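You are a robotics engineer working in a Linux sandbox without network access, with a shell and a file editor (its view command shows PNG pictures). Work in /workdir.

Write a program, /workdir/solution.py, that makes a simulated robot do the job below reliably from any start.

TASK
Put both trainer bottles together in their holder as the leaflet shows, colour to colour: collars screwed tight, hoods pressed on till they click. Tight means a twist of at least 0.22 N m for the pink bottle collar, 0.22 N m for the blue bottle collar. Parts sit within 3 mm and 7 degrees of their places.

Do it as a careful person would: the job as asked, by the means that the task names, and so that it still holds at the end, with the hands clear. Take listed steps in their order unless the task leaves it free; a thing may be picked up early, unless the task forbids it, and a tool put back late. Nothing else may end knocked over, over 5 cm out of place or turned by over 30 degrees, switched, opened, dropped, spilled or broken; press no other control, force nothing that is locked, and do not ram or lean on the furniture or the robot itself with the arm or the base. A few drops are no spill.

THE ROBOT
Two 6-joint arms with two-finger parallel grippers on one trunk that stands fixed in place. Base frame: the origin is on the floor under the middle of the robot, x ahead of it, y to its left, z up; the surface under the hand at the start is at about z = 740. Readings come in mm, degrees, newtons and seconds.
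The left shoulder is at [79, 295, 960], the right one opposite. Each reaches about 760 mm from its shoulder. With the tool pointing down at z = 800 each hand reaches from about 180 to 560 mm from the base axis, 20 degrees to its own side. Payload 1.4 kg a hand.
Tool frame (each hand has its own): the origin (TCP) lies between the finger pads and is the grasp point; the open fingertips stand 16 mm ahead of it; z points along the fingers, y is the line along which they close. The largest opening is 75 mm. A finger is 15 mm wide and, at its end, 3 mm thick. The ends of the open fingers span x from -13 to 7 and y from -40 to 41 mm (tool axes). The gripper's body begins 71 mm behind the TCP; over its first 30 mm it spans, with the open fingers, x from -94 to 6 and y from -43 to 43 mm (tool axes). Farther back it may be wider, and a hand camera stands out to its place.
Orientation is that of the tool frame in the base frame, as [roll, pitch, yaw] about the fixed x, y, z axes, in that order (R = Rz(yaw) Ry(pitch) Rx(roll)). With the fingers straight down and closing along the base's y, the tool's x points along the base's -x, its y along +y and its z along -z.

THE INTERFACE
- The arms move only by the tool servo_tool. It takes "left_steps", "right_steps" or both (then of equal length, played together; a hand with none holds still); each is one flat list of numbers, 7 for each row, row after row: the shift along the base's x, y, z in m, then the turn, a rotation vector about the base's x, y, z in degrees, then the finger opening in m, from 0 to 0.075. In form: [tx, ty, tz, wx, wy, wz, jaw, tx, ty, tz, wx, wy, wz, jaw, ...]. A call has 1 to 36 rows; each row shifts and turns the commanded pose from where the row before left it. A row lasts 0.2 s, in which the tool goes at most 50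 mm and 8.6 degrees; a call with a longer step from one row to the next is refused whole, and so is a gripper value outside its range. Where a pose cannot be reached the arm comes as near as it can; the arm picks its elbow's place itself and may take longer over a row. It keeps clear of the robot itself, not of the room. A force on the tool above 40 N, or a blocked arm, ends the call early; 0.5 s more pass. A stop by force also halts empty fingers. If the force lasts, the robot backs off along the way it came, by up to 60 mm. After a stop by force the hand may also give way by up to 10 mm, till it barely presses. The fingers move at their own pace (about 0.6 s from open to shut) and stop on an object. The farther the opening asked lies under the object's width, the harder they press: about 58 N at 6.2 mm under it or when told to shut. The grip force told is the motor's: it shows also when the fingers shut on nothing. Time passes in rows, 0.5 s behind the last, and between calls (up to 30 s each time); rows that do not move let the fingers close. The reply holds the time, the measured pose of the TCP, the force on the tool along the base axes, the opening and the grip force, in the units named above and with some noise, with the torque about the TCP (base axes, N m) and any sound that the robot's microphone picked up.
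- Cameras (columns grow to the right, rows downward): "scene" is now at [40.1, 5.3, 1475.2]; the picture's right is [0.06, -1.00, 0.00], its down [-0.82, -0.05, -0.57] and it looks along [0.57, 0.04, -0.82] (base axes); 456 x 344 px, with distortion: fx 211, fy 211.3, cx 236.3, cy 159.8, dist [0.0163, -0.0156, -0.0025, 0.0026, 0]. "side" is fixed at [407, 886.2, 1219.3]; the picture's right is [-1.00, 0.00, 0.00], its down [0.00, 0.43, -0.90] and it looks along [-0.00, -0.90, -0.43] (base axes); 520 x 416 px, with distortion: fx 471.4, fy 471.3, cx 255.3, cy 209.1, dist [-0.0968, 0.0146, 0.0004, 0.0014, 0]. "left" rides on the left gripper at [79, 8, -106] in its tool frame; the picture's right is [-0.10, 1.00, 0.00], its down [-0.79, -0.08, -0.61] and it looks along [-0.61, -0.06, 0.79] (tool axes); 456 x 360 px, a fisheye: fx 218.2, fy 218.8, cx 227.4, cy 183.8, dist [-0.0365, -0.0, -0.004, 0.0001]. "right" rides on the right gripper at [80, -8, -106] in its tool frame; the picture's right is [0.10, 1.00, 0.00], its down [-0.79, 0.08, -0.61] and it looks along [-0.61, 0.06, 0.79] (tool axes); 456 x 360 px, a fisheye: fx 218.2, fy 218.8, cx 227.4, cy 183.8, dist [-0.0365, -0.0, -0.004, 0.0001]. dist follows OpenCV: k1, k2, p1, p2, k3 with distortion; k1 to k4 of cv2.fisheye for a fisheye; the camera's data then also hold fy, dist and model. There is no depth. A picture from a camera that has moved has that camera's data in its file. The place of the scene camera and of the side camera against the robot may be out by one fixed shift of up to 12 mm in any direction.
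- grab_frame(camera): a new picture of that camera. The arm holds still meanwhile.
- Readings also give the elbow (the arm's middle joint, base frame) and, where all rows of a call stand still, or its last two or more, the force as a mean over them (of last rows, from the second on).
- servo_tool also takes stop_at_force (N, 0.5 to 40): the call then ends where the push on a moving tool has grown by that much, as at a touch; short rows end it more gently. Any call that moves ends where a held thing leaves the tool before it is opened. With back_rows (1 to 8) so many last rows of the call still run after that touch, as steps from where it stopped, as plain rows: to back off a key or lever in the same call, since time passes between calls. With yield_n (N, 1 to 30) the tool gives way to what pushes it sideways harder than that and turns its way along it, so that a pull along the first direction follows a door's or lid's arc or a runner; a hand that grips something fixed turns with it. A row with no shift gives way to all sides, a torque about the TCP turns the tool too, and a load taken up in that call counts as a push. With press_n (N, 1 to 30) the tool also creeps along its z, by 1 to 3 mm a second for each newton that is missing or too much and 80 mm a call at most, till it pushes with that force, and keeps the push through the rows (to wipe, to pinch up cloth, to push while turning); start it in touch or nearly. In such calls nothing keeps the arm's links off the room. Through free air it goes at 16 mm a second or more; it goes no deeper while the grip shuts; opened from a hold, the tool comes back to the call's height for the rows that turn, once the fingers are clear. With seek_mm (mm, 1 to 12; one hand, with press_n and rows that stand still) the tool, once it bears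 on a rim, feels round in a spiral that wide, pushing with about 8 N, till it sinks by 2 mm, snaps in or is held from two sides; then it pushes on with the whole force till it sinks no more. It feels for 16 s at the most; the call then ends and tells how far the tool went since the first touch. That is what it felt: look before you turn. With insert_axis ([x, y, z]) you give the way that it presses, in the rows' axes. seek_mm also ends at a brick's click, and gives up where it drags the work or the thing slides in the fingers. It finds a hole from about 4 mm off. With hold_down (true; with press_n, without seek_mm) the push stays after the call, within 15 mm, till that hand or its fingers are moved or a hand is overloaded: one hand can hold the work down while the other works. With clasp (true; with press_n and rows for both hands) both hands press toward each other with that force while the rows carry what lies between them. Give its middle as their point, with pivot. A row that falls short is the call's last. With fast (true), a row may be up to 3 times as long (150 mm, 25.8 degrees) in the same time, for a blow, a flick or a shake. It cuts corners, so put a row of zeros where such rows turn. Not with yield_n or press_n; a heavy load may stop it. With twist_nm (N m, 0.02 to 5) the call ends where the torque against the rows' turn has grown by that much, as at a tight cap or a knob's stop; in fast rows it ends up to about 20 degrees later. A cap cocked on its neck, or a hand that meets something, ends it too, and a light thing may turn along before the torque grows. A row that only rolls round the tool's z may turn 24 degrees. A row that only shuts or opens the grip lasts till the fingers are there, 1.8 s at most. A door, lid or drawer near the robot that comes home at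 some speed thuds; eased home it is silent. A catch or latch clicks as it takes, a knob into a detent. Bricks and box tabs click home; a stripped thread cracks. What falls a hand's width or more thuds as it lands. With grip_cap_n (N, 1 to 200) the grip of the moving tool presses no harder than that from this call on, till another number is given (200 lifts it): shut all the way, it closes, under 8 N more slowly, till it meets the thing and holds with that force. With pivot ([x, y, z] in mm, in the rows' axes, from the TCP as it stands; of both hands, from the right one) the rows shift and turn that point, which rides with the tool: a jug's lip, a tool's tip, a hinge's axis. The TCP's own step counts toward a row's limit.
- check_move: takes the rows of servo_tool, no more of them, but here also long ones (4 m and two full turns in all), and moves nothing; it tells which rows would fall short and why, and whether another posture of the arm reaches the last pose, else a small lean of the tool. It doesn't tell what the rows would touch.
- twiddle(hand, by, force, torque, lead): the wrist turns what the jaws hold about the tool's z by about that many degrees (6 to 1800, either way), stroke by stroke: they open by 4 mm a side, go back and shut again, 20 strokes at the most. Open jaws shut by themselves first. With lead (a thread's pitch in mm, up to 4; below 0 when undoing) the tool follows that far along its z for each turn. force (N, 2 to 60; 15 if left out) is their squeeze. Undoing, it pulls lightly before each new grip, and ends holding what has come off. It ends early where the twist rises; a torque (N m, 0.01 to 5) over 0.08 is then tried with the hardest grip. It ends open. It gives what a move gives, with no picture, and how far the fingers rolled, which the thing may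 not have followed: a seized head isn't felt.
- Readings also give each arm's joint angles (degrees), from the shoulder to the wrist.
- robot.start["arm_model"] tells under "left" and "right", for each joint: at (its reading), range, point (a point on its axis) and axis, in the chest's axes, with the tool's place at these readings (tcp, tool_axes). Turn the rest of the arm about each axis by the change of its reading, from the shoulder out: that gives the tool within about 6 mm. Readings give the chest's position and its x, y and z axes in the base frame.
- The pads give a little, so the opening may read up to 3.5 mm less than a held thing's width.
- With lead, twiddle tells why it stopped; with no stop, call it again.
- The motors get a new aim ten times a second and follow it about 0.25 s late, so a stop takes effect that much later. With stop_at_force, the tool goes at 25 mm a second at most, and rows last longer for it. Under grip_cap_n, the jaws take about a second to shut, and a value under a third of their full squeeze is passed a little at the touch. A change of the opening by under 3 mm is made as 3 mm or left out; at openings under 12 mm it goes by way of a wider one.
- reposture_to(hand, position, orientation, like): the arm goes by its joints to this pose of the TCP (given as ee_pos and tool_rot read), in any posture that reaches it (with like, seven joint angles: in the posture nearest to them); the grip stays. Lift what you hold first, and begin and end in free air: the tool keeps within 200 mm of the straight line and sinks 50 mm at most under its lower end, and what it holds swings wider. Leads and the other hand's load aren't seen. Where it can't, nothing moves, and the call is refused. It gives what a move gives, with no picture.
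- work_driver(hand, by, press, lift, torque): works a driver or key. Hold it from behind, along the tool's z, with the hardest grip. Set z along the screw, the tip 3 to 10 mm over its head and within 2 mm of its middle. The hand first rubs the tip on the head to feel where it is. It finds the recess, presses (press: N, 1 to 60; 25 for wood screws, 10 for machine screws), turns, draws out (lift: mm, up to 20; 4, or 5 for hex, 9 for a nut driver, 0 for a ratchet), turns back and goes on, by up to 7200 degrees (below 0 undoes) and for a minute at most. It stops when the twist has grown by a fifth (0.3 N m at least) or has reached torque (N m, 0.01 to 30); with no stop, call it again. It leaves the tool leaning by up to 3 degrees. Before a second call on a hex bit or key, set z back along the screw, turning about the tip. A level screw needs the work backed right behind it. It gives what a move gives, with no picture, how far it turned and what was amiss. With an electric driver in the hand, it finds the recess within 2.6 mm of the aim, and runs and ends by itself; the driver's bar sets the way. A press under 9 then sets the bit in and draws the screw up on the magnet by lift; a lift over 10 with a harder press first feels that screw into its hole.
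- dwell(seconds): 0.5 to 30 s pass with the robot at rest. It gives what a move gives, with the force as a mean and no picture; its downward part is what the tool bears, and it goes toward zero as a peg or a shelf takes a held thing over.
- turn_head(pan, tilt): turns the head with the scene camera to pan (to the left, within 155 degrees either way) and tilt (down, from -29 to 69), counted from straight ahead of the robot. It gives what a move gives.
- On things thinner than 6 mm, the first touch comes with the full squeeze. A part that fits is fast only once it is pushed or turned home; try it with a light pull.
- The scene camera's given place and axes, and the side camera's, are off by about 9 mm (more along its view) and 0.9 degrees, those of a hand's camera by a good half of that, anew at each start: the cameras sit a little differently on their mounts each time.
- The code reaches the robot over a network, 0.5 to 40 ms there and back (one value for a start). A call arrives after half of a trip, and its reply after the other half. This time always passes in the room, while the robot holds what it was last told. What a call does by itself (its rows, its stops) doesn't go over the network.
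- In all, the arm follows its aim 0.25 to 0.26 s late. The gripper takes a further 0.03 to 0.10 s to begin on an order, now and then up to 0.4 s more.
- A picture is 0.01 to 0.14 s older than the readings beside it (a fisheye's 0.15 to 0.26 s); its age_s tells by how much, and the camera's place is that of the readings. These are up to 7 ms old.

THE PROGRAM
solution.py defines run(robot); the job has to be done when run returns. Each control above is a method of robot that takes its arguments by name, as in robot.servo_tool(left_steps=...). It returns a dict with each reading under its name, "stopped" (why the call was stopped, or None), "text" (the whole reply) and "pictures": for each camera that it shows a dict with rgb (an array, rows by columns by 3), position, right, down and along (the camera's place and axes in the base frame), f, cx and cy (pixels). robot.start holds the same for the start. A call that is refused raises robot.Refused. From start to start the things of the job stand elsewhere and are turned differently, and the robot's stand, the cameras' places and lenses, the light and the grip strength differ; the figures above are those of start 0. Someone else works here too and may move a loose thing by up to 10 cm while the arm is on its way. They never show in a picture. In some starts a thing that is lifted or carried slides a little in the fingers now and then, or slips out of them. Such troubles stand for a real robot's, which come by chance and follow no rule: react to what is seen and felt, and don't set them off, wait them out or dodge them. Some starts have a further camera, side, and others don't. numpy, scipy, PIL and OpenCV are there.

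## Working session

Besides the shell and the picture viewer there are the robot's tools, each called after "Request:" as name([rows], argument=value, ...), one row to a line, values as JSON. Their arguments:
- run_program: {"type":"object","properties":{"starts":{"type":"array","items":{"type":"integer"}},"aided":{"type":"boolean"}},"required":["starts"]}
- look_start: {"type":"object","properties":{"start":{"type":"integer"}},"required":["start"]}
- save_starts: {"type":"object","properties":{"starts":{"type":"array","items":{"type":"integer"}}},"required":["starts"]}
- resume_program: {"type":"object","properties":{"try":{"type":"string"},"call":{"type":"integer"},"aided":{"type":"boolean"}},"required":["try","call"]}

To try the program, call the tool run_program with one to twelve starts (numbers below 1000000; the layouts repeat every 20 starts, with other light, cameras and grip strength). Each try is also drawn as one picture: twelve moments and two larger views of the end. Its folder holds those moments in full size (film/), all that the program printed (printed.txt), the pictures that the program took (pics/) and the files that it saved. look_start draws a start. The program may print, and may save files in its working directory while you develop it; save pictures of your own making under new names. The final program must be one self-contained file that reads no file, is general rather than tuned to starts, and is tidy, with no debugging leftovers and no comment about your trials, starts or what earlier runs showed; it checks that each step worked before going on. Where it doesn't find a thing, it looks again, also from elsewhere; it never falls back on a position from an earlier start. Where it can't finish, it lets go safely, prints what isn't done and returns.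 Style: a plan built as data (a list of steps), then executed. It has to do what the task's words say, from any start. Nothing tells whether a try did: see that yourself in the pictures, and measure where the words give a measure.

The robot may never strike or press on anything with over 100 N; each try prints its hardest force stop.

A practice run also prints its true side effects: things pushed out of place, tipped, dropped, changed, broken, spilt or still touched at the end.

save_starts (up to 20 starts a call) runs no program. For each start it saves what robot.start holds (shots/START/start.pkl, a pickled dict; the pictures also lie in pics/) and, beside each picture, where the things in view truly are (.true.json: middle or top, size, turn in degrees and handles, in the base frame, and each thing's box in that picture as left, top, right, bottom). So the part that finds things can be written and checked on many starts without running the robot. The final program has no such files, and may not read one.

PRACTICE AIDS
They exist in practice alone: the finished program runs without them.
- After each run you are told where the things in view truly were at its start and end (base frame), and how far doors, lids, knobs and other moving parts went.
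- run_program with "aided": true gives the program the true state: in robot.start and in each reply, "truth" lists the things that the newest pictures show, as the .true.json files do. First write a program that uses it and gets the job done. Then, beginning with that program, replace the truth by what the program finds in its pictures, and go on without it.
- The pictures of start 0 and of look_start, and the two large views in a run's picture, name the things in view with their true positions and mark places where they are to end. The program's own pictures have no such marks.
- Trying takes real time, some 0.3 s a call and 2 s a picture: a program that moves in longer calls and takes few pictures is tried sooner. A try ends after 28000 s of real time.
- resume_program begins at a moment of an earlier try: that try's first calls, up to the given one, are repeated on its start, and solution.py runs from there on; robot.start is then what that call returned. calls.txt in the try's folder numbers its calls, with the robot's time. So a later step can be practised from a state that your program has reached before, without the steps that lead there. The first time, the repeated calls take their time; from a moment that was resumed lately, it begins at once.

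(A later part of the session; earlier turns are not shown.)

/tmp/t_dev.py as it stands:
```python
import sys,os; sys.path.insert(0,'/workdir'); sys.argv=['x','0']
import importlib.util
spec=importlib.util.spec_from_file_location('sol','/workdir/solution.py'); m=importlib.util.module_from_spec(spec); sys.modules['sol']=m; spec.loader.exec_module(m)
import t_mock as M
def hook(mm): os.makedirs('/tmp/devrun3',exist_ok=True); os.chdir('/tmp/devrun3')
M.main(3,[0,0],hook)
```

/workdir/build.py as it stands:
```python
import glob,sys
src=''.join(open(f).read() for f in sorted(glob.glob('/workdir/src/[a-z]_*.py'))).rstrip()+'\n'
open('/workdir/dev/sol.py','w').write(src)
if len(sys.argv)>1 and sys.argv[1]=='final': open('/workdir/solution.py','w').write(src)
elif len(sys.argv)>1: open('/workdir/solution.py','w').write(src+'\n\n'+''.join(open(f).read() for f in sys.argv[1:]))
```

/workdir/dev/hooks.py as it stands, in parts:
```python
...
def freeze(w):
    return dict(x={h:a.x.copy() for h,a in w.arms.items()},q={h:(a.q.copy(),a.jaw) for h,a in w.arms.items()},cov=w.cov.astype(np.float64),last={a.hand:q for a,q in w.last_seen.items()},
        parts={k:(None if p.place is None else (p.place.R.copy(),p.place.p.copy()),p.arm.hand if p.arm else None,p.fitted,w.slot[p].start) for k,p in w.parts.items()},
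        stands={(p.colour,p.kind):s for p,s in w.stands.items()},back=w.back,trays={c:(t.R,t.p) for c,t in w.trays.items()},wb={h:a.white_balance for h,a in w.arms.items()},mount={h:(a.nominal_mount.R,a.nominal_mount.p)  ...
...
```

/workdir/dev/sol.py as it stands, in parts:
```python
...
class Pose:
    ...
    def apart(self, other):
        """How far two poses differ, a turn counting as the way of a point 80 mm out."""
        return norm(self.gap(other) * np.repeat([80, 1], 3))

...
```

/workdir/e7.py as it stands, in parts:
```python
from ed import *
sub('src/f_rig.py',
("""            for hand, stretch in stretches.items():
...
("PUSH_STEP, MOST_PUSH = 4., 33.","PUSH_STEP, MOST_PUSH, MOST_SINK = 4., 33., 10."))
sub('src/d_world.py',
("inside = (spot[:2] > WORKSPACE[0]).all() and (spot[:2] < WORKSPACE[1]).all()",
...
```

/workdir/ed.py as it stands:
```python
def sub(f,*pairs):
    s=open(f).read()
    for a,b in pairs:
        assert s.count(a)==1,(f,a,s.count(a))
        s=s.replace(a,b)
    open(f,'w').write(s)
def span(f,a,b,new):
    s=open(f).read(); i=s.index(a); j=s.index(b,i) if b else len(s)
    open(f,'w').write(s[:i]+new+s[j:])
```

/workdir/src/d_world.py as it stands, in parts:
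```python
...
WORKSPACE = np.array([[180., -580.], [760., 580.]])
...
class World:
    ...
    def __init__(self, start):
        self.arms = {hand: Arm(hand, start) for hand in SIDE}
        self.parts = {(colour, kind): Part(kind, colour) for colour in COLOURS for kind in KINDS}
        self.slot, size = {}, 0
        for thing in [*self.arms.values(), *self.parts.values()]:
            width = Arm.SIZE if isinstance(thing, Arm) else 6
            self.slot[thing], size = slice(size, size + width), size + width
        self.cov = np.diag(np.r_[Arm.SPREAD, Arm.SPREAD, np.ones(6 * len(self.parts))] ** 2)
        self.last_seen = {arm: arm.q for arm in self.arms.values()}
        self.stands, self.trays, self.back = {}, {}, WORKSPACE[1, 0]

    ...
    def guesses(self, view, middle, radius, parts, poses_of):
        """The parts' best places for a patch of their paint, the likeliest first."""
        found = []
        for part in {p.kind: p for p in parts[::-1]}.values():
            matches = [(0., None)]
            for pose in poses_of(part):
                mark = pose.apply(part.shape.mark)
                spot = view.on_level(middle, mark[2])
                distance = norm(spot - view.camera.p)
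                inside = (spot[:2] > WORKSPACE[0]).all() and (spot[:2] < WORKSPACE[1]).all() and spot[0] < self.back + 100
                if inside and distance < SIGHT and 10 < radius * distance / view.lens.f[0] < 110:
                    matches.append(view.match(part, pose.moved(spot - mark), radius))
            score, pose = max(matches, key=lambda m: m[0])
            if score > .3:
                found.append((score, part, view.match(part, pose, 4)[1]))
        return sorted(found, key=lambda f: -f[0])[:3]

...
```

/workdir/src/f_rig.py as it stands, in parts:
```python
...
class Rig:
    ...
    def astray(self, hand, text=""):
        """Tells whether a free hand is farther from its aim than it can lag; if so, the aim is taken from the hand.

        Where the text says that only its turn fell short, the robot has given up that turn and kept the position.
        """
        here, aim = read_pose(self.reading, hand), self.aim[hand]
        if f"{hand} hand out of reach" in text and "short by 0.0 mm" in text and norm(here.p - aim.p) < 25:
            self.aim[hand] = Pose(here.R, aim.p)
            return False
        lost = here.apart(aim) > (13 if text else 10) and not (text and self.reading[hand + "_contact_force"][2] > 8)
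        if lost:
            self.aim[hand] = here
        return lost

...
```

```bash
cd /workdir; cat > e8.py <<'E'
from ed import *
sub('src/f_rig.py',("here.apart(aim) > (13 if text else 10) and not","here.apart(aim) > 11 and not"))
sub('src/d_world.py',
("inside = (spot[:2] > WORKSPACE[0]).all() and (spot[:2] < WORKSPACE[1]).all() and spot[0] < self.back + 100",
 "inside = (spot[:2] > WORKSPACE[0]).all() and (spot[:2] < [self.back + 125, WORKSPACE[1, 1]]).all()"),
("self.stands, self.trays, self.back = {}, {}, WORKSPACE[1, 0]","self.stands, self.trays, self.back = {}, {}, WORKSPACE[1, 0]"))
E
python3 e8.py; grep -n "WORKSPACE" src/*.py; cat t_mock.py
```

```text
src/d_world.py:9:WORKSPACE = np.array([[180., -580.], [760., 580.]])
src/d_world.py:31:        self.stands, self.trays, self.back = {}, {}, WORKSPACE[1, 0]
src/d_world.py:202:                inside = (spot[:2] > WORKSPACE[0]).all() and (spot[:2] < [self.back + 125, WORKSPACE[1, 1]]).all()
"""Kinematic mock with perfect sight: python3 t_mock.py layout [dx dy] [-v]"""
import sys,os,pickle,time,traceback; sys.path.insert(0,'/workdir'); sys.path.insert(0,'/workdir/dev')
import numpy as np, sol as S, tl
from sol import *
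from tools import truth_poses
from scipy.spatial.transform import Rotation
V='-v' in sys.argv; R='-r' in sys.argv; os.makedirs('/tmp/mockpics',exist_ok=True)
COL=dict(pink=(225,120,140),blue=(50,110,185),green=(70,170,100),yellow=(225,185,90),white=(232,232,230),dark=(30,30,30))
class Mock:
    class Refused(Exception): pass
    def __init__(s,n,shift):
        s.start=pickle.load(open(f'/workdir/shots/{n}/start.pkl','rb')); s.pose={h:read_pose(s.start,h) for h in SIDE}; s.jaw={h:75 for h in SIDE}; s.t=0; s.calls=0; s.pics=0
        tp=truth_poses(tl.truth(n)); s.T={k:sorted(v,key=lambda t:-t.p[1]*(1 if k[0]=='pink' else -1))[0] for k,v in tp.items()}
        for c in COLOURS: s.T[c,'well']=s.T[c,'well'].moved(np.r_[shift,0])
        s.arm={h:Arm(h,s.start) for h in SIDE}; s.held={h:None for h in SIDE}; s.left=dict(pink=430.,blue=700.); s.wind=dict.fromkeys(COLOURS,0.); s.on=set(); s.heard=None; s.snapped=set(); s.push=dict.fromkeys(SIDE,0); s.worst=(99,)
        s.cap=dict.fromkeys(SIDE,12); s.cmd=dict(s.pose); s.pen=(0,); s.side=0; s.peak=dict.fromkeys(COLOURS,0.); s.discs=[Pose(np.eye(3),s.T[c,'ring'].p) for c in COLOURS]
    def tool(s,h): return s.arm[h].tool(inverse(h,s.pose[h]))
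    def seat(s,k): return s.T[k[0],'well'].p+UP*(PLATE+HANDLING[k[1]].seat)
    def reply(s):
        r=dict(stopped=None,time_s=s.t,text='',heard=s.heard); s.heard=None
        for h,p in s.pose.items():
            q=np.degrees(inverse(h,p)); g=SIDE[h]; k=s.held[h] and s.held[h][0]
            r.update({h+'_ee_pos':list(p.p),h+'_tool_rot':list(Rotation.from_matrix(p.R).as_euler('xyz',degrees=True)),h+'_joint angles':[-g*q[0],q[1],0,q[2],q[3],90-g*q[4],-g*q[5]],
              h+'_gripper_width':HANDLING[k[1]].width-1-(.08*(s.cap[h]-12) if k[1]=='bottle' else 0) if k else s.jaw[h],h+'_grip_force':15*bool(k),h+'_contact_force':[0,0,s.push[h]],h+'_wrist_torque':[0,0,s.wind[k[0]]*(1 if k[1]=='collar' else -1) if k else 0]})
        return r
    def row(s,h,r):
        before=s.tool(h); s.pose[h]=s.cmd[h]=s.cmd[h].nudged(np.r_[np.radians(r[3:6]),r[:3]*1000]); s.jaw[h]=r[6]*1000
        q=inverse(h,s.pose[h]); assert joint_room(q)>-4.5,('unreachable row',h,q)
        tool=s.tool(h); s.push[h]=0
        if s.held[h] and s.held[h][0][1] in ('hood','collar') and norm((s.T[s.held[h][0]].p-s.seat(s.held[h][0]))[:2])<3 and s.T[s.held[h][0]].p[2]<s.seat(s.held[h][0])[2]+7:
            k,place=s.held[h]; c=k[0]; t,pts,ax=forward(h,q); Jt=np.cross(ax,t.apply(PINCH)-pts)/1000
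            at=lambda F:(s.arm[h].tool(q+COMPLIANCE*(Jt@F))@place).p
            A=np.array([at(e)-at(0*e) for e in np.eye(3)]).T
            for _ in range(2):
                floor=s.seat(k)+UP*(s.left[c]/120 if k[1]=='collar' else 3*(c not in s.snapped))
                F=np.linalg.solve(A+.15*np.diag([1,1,0]),floor-at(np.zeros(3)))
                if F[2]<0: F=np.r_[np.linalg.solve(A[:2,:2]+.15*np.eye(2),(floor-at(np.zeros(3)))[:2]),0]
                if k[1]=='hood' and F[2]>17 and c not in s.snapped: s.snapped.add(c); s.heard='snap'
            s.side=max(s.side,round(norm(F[:2]),1)); s.push[h]=F[2]; s.pose[h]=forward(h,q+COMPLIANCE*(Jt@F))[0]; tool=s.tool(h)
        B=np.array([(x,side*(max(s.jaw[h],HANDLING[s.held[h][0][1]].width if s.held[h] else 0)/2+y),z) for side in (1,-1) for z in np.arange(15,-60,-3.) for x in np.linspace(FINGER_FRONT,np.interp(z,*FINGER_BACK),5) for y in (0.8,np.interp(z,*FINGER_THICKNESS))])
        for k,P in s.T.items():
            if not(s.held[h] and s.held[h][0]==k) and s.jaw[h]>=s.was[h] and s.jaw[h]>12 or s.held[h] and s.held[h][0]!=k:
                if norm(P.p-tool.p)<250:
                    X=P.local(tool.apply(B)); n=int((SHAPES[k[1]].solid(X)>0).sum())
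                    if n: s.pen=max(s.pen,(n,k,s.calls))
        if s.held[h]:
            k,place=s.held[h]; c=k[0]
            if s.jaw[h]>HANDLING[k[1]].width:
                s.held[h]=None; s.wind[c]=0
                if norm((s.T[k].p-s.seat(k))[:2])<3:
                    s.on.add(k); s.T[k]=Pose(rz(s.T[k].yaw),s.seat(k)+UP*(s.left[c]/120*(k[1]=='collar')+3*(k[1]=='hood' and c not in s.snapped)))
            elif k[1]=='collar' and norm((s.T[k].p-s.seat(k))[:2])<3 and s.T[k].p[2]<s.seat(k)[2]+7:
                d=-np.degrees(before.gap(tool)[2]); used=min(max(d,0),s.left[c]); s.left[c]-=used; d-=used
                if s.held[OTHER[h]]: s.wind[c]+=d/30; s.peak[c]=max(s.peak[c],s.wind[c])
                else:
                    assert d>-1.5 or s.peak[c]>.22,('unscrews',d)
                    for kk in ('bottle','ring'): s.T[c,kk]=Pose(rz(-np.radians(d))@s.T[c,kk].R,s.T[c,kk].p)
                s.T[k]=Pose(rz(s.T[k].yaw),s.seat(k)+UP*s.left[c]/120)
            elif k not in s.on or k[1]!='bottle': s.T[k]=tool@place
        else:
            for k,P in s.T.items():
                if k[1]!='well' and s.jaw[h]<HANDLING[k[1]].width and s.was[h]>HANDLING[k[1]].width:
                    d=P.local(tool.apply(PINCH))
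                    if norm(d[:2])<3+2*(k[1]=='bottle') and abs(d[2]-HANDLING[k[1]].grasp+9*(k[1]=='bottle'))<(11 if k[1]=='bottle' else 3): s.held[h]=k,tool.inverse()@P
        s.was=dict(s.jaw)
    was=dict(left=75,right=75)
    def servo_tool(s,**kw):
        rows={h:np.reshape(kw[h+'_steps'],(-1,7)) for h in SIDE if h+'_steps' in kw}; n=len(next(iter(rows.values()))); assert 0<n<=36
        for h in rows: s.cap[h]=min(60,kw.get('grip_cap_n',s.cap[h]))
        for i in range(n):
            for h,R in rows.items():
                assert np.linalg.norm(R[i,:3])<=.05 and np.linalg.norm(R[i,3:6])<=8.6,R[i]
                s.row(h,R[i])
            B=[np.r_[placed(s.tool(h),gripper_balls(max(s.jaw[h],53*bool(s.held[h])))),link_balls(s.arm[h],inverse(h,s.pose[h]))] for h in SIDE]
            s.worst=min(s.worst,(round(gap(*B),1),s.calls))
        s.t+=n*.2+.5; s.calls+=1
        return s.reply()
    cache={}
    def grab_frame(s,camera):
        s.pics+=1; s.t+=.3; s.calls+=1
        if not R: return dict(pictures={camera:s.start['pictures'][camera]})
        arm=s.arm[camera]; cam=s.tool(camera)@arm.mount(); lens=arm.lens; rep=s.reply(); width=lambda h:rep[h+'_gripper_width']
        if camera not in s.cache: v,u=np.indices(lens.size); s.cache[camera]=lens.rays(np.c_[u.ravel(),v.ravel()].astype(float))
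        local=s.cache[camera]; rays=local@cam.R.T; key=camera,round(width(camera))
        if key not in s.cache:
            m=arm.gripper_mask(key[1],3).ravel(); d=np.full(len(rays),np.inf); d[m]=first_hit(Gripper(key[1]),Pose(np.eye(3),np.zeros(3)),arm.mount().p,local[m]@arm.mount().R.T)[0]; s.cache[key]=d
        depth=s.cache[key].copy(); im=np.where(np.isfinite(depth)[:,None],np.float32([30,30,30]),np.float32([170,172,165]))
        things=[(Gripper(width(OTHER[camera])),s.tool(OTHER[camera]),'dark')]+[(DISC,P,'white') for P in s.discs]
        for k,P in s.T.items():
            part=Part(k[1],k[0],P)
            for h in SIDE:
                if s.held[h] and s.held[h][0]==k: s.arm[h].jaw=width(h); part.arm=s.arm[h]; part.place=s.held[h][1]
            things.append((part.shape,P,part.paint))
        for shape,P,paint in things:
            d,what=first_hit(shape,P,cam.p,rays); k=np.nonzero(d<depth)[0]; depth[k]=d[k]; im[k]=COL[paint]
            if shape is SHAPES['bottle']: z=P.local(cam.p+rays[k]*d[k,None])[:,2]; im[k[(z<66.4)|(z>78.6)]]=COL['white']
        im=cv2.GaussianBlur(im.reshape(*lens.size,3),(0,0),.7)+np.random.default_rng(s.pics).normal(0,1.5,(*lens.size,3))
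        im=np.clip(im,0,255).astype(np.uint8); cv2.imwrite(f'/tmp/mockpics/{s.calls:04d}.png',im[::-1,::-1,::-1]) if V else 0
        return dict(pictures={camera:dict(rgb=im)})
def main(n,shift,hook=None):
    os.chdir('/workdir'); m=Mock(n,shift)
    def sync(w):
        for k,p in w.parts.items():
            T=m.T[k]
            if p.place is not None and k[1]!='ring' and T.lean<15: T=Pose(T.R@rz(p.pose.yaw-T.yaw),T.p)
            p.place=p.arm.tool().inverse()@T if p.arm else T
    def observe(w,shot,parts=None): sync(w); return {p:1. for p in w.known()}
    def survey(s):
        s.tour(np.zeros(3)); sync(s.world); s.world.note_fixtures()
    def calib(w,shots): w.cov[:54,:54]=np.diag(np.r_[Arm.SPREAD,Arm.SPREAD]**2)*np.diag(np.tile(np.r_[np.full(21,.01),np.ones(6)],2))
    if R: S.World.calibrate=calib
    else: S.Rig.survey=survey; S.World.observe=observe; S.World.refit=lambda w,*a:(sync(w),True)[1]; S.World.find=lambda w,*a:sync(w)
    if hook: hook(m)
    for name in ('fit','screw_down','tighten','align','check'):
        def wrapd(f,name=name):
            def g(s,part):
                t,c=m.t,time.process_time()
                try: f(s,part)
                except Stuck:
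                    if V: traceback.print_exc()
                    raise
                finally:
                    if V: print(f'  {name} {part}: {m.t-t:.0f} s, cpu {time.process_time()-c:.1f}',m.worst,flush=True)
            return g
        setattr(S.Worker,name,wrapd(getattr(S.Worker,name)))
    t0=time.time(); print('== layout',n,shift,[m.T[c,'well'].p[:2].round() for c in COLOURS],flush=True)
    S.run(m); print('   t',round(m.t),'calls',m.calls,'pics',m.pics,'cpu',round(time.time()-t0),'on',len(m.on),'snap',len(m.snapped),{c:round(v,2) for c,v in m.peak.items()},'ring err',[round(np.degrees(wrap(m.T[c,'ring'].yaw-m.T[c,'well'].yaw,np.pi)),1) for c in COLOURS],'gap',m.worst,'pen',m.pen,'side',m.side,flush=True)
if __name__=='__main__':
    a=[float(v) for v in sys.argv[1:] if v not in('-v','-r')]; main(int(a[0]),a[1:3] or [0,0])
```

```bash
cd /workdir; cat > e8.py <<'E'
from ed import *
sub('src/d_world.py',
("inside = (spot[:2] > WORKSPACE[0]).all() and (spot[:2] < [self.back + 125, WORKSPACE[1, 1]]).all()",
 "inside = (spot[:2] > WORKSPACE[0]).all() and (spot[:2] < far).all()"),
("""the likeliest first.\"\"\"
        found = []
""","""the likeliest first; the leaflet's pictures are left out.\"\"\"
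        found, far = [], np.minimum(WORKSPACE[1], [self.back + 125, np.inf])
"""))
E
python3 e8.py; python3 build.py; awk 'length>120{print FILENAME": "FNR}' src/*.py; export OMP_NUM_THREADS=1 OPENBLAS_NUM_THREADS=1; time (echo 0 2 6 9 11 12 13 15 | tr ' ' '\n' | xargs -P2 -I{} sh -c 'python3 t_mock.py {} > /tmp/mock/{}.txt 2>&1'); for i in 0 2 6 9 11 12 13 15; do sed 's/np.float64//g;s/array//g' /tmp/mock/$i.txt | tail -6 | tr '\n' ' ' | cut -c1-400; echo; done
```

```text
src/d_world.py: 194
== layout 0 [0, 0] [([472., 134.]), ([490.,   6.])] Both bottles are put together.    t 785 calls 699 pics 283 cpu 68 on 12 snap 2 {'pink': (0.4), 'blue': (0.38)} ring err [(0.0), (-0.0)] gap ((16.1), 566) pen (0,) side 50.7 

== layout 2 [0, 0] [([548., -57.]), ([520.,  71.])] Both bottles are put together.    t 805 calls 700 pics 280 cpu 62 on 12 snap 2 {'pink': (0.39), 'blue': (0.4)} ring err [(-0.0), (-0.0)] gap ((16.1), 363) pen (0,) side 43.1 

== layout 6 [0, 0] [([496.,  59.]), ([366.,  45.])] Both bottles are put together.    t 757 calls 679 pics 277 cpu 79 on 12 snap 2 {'pink': (0.39), 'blue': (0.4)} ring err [(0.0), (-0.0)] gap ((14.3), 212) pen (0,) side 25.1 

== layout 9 [0, 0] [([437.,  85.]), ([539., 165.])] Both bottles are put together.    t 779 calls 681 pics 278 cpu 79 on 12 snap 2 {'pink': (0.4), 'blue': (0.41)} ring err [(-0.0), (0.0)] gap ((12.4), 575) pen (0,) side 27.7 

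== layout 11 [0, 0] [([ 339., -110.]), ([435., -24.])] Both bottles are put together.    t 768 calls 680 pics 277 cpu 87 on 12 snap 2 {'pink': (0.4), 'blue': (0.4)} ring err [(-0.0), (0.0)] gap ((15.4), 152) pen (0,) side 17.0 

== layout 12 [0, 0] [([512.,  56.]), ([390., 100.])] Both bottles are put together.    t 784 calls 693 pics 282 cpu 76 on 12 snap 2 {'pink': (0.39), 'blue': (0.4)} ring err [(0.0), (-0.0)] gap ((14.6), 212) pen (0,) side 27.3 

== layout 13 [0, 0] [([414.,  97.]), ([286., 121.])] Both bottles are put together.    t 774 calls 668 pics 274 cpu 93 on 12 snap 2 {'pink': (0.4), 'blue': (0.4)} ring err [(-0.0), (-0.0)] gap ((16.9), 213) pen (0,) side 12.1 

== layout 15 [0, 0] [([468.,   5.]), ([338.,  -5.])] Both bottles are put together.    t 787 calls 702 pics 286 cpu 79 on 12 snap 2 {'pink': (0.4), 'blue': (0.4)} ring err [(-0.0), (-0.0)] gap ((16.8), 151) pen (0,) side 24.9 

real	5m17.572s
user	10m16.064s
sys	0m2.254s
```

```bash
cd /workdir; python3 - <<'E'
from ed import *
sub('src/d_world.py',("""The parts' best places for a patch of their paint, the likeliest first; the leaflet's pictures are left out.""","""The parts' best places before the leaflet for a patch of their paint, the likeliest first."""))
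E
python3 build.py; awk 'length>120{print FILENAME": "FNR}' src/*.py; for f in runs/0*/out.txt; do awk -v f=$f '/^=====/{step=$2" "$3" "$4} /STOP.*held thing/{ if (step !~ /teat/) print f, step, $2,$5,$6,$7}' $f; done; grep -B3 -A22 "held thing" runs/023_start114/out.txt | cut -c1-200 | head -70
```

```text
runs/008_start50/out.txt pink straw ('left', 146 row 3 (left
runs/021_start94/out.txt tighten blue collar 396 row 2 (left
```

```bash
cd /workdir; grep -n "FAIL" runs/023_*/out.txt | cut -c1-150; grep -B22 -A18 "FAIL" runs/023_start114/out.txt | cut -c1-190 | head -90
```

```text
runs/023_start100/out.txt:398:  FAIL tighten blue collar the fingers did not get the blue bottle 
runs/023_start102/out.txt:463:  FAIL fit blue hood the blue hood has not clicked 
runs/023_start102/out.txt:500:  FAIL fit blue hood the blue hood has not clicked 
runs/023_start102/out.txt:533:  FAIL fit blue hood the blue hood has not clicked 
runs/023_start102/out.txt:564:  FAIL fit blue hood the blue hood has not clicked 
runs/023_start102/out.txt:599:  FAIL fit blue hood the blue hood has not clicked 
runs/023_start103/out.txt:292:  FAIL fit blue collar the blue collar is not where it was 
runs/023_start106/out.txt:281:  FAIL fit pink collar the pink collar does not go on 
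runs/023_start106/out.txt:299:  FAIL fit pink teat no way to carry the pink teat 
runs/023_start108/out.txt:150:  FAIL fit pink teat the pink teat is not where it was 
runs/023_start109/out.txt:150:  FAIL fit pink teat the pink teat has left the hand 
runs/023_start109/out.txt:176:  FAIL fit pink teat the pink teat has left the hand 
runs/023_start109/out.txt:204:  FAIL fit pink teat the pink teat has left the hand 
runs/023_start109/out.txt:317:  FAIL fit blue teat the blue teat does not go on 
runs/023_start114/out.txt:199:  FAIL fit pink collar the pink collar has left the hand 
  look 249 r pwe10 pri8 pst0 pte8 pco9 pho10 bwe10 bbo7 bri9 bst10 bte9  | held teat 0.91 in [12.6  0.1 42. ] lean 0.7 off [ 0.1  1.7 29.4]
  look 250 r pwe9 pri8 pst0 pte8 pco10 pho10 bwe10 bbo7 bri9 bst10 bte9  | held teat 0.94 in [12.6  0.1 42.1] lean 1.0 off [ 0.3  1.7 29.2]
  look 252 r pwe10 pbo5 pri8 pst0 pte8 pco10 pho10 bwe10 bbo7 bri9 bst9 bte9  | held teat 0.89 in [12.6  0.1 42.3] lean 1.1 off [-1.9 -0.8 14.3]
  look 253 l pwe10 pbo9 pri10 pst0 pte9 bwe10 bbo9 bri9 bst10 bte8  | held teat 0.78 in [12.8  0.1 41.8] lean 1.4 off [-2.2 -1.2 14.8]
  look 255 r pwe10 pbo5 pri9 pst0 pte9 pco9 pho10 bwe10 bbo8 bri9 bst9 bte9  | held teat 0.88 in [12.9  0.1 41.7] lean 0.2 off [-0.9 -0.5  9.1]
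  look 256 l pwe10 pbo8 pri10 pst0 pte9 bwe10 bbo9 bri9 bst10 bte7  | held teat 0.71 in [12.9  0.  41.6] lean 0.4 off [-0.8 -0.5  9.3]
   STOP 257 stopped in row 3 (right hand): the force on the tool changed by as much as was asked; the commanded pose now lies on the row's line, as far along as the tool got
   TEXT 257 ["stopped in row 3 (right hand): the force on the tool changed by as much as was asked; the commanded pose now lies on the row's line, as far along as the tool got"]
   STOP 258 stopped in row 5 (right hand): the force on the tool changed by as much as was asked; the commanded pose now lies on the row's line, as far along as the tool got
   TEXT 258 ["stopped in row 5 (right hand): the force on the tool changed by as much as was asked; the commanded pose now lies on the row's line, as far along as the tool got"]
   sunk to 906.0 n258 z 904.5 lag [0.8 1.3 1.7] [ 0.2 -0.2  0.2] F [-1.1, -1.1, -1.1] T [0.01, -0.01, 0.02] w 10.9 g 16.6
  look 259 l pwe10 pbo9 pri10 pst0 pte9 bwe9 bbo9 bri9 bst0 bte8  | held teat 0.78 in [12.6  0.  41.2] lean 0.7 off [ 0.3 -1.6  0.2]
  look 260 r pwe10 pbo6 pri10 pst0 pte9 pco10 pho9 bwe10 bbo7 bri8 bst0 bte9  | held teat 0.90 in [12.7 -0.1 40.9] lean 0.5 off [-0.4 -0.6  0.4]
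   fingers right 28 None n261 z 905.3 lag [0.3 0.9 1. ] [ 0.  -0.   0.2] F [-1.5, -1.3, -0.9] T [0.0, 0.0, 0.02] w 27.8 g 0.0
  look 263 l pwe10 pbo8 pri10 pst0 pte10 bwe10 bbo9 bri9 bst0 bte7 
  look 264 r pwe10 pri8 pst0 pte8 pco9 pho10 bwe9 bbo7 bri8 bst0 bte9 
#### state fit_blue_teat call 264 t=303.1
===== fit pink collar call 264 t=303.1 cpu=64
  look 267 l pwe10 pco8 pho10 bwe10 
  look 269 l pwe10 pco7 pho9 
  look 271 l pco7 pho7 
   fingers left 0 20 n272 z 768.3 lag [-1.2 -4.2  1.3] [-0.4 -0.4 -0.3] F [0.1, -0.1, 0.4] T [0.04, 0.01, 0.01] w 50.8 g 18.5
  FAIL fit pink collar the pink collar has left the hand 
#### state fail_fit_pink_collar_273 call 273 t=319.0
  RECOVER 273
   fingers left 75.0 None n274 z 824.1 lag [-1.7 -3.9  0.6] [-0.7 -0.2  0.1] F [1.0, -0.8, -0.2] T [-0.04, 0.0, -0.01] w 75.0 g 0.1
      pink well [296.3  -5.9 741.1] lean 0.6 yaw -15
      pink bottle [295.8  -5.9 748.5] lean 0.4 yaw -41
      pink ring [295.9  -6.  837.7] lean 0.5 yaw 16
      pink straw [296.5  -5.9 774.7] lean 0.4 yaw -62
      pink teat [296.1  -6.6 861.1] lean 2.4 yaw -35
      pink collar [261.2 163.8 744.4] lean 1.2 yaw -2
      pink hood [260.8 266.3 743.7] lean 1.6 yaw 16
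      blue well [420.7  31.3 740.4] lean 0.5 yaw -18
      blue bottle [419.8  31.  747.5] lean 0.5 yaw 22
      blue ring [420.5  31.5 836.7] lean 0.4 yaw -164
      blue straw [420.7  31.8 773.6] lean 1.0 yaw 92
      blue teat [419.8  30.4 859.8] lean 0.7 yaw 30
      blue collar [ 270.7 -224.8  745.3] lean 0.5 yaw 1
      blue hood [ 272.9 -327.2  743.8] lean 2.2 yaw -16
===== fit pink collar call 294 t=341.1 cpu=71
```

```bash
cd /workdir; python3 build.py dev/hooks.py dev/x14.py; rm -rf /tmp/src_024; cp -r src /tmp/src_024; timeout 500 python3 /tmp/t_dev.py 2>&1 | tail -5
```

```text
== layout 3 [0, 0] [array([358.,  92.]), array([470.,  27.])]
wring pink (0.4, 0.4) (1, 0)
wring blue (0.4, 0.4) (1, 0)
left [] t 785.5999999999993 calls 694
   t 786 calls 694 pics 281 cpu 73 on 12 snap 2 {'pink': np.float64(0.4), 'blue': np.float64(0.4)} ring err [np.float64(-0.0), np.float64(0.0)] gap (np.float64(15.7), 151) pen (0,) side 12.9
```

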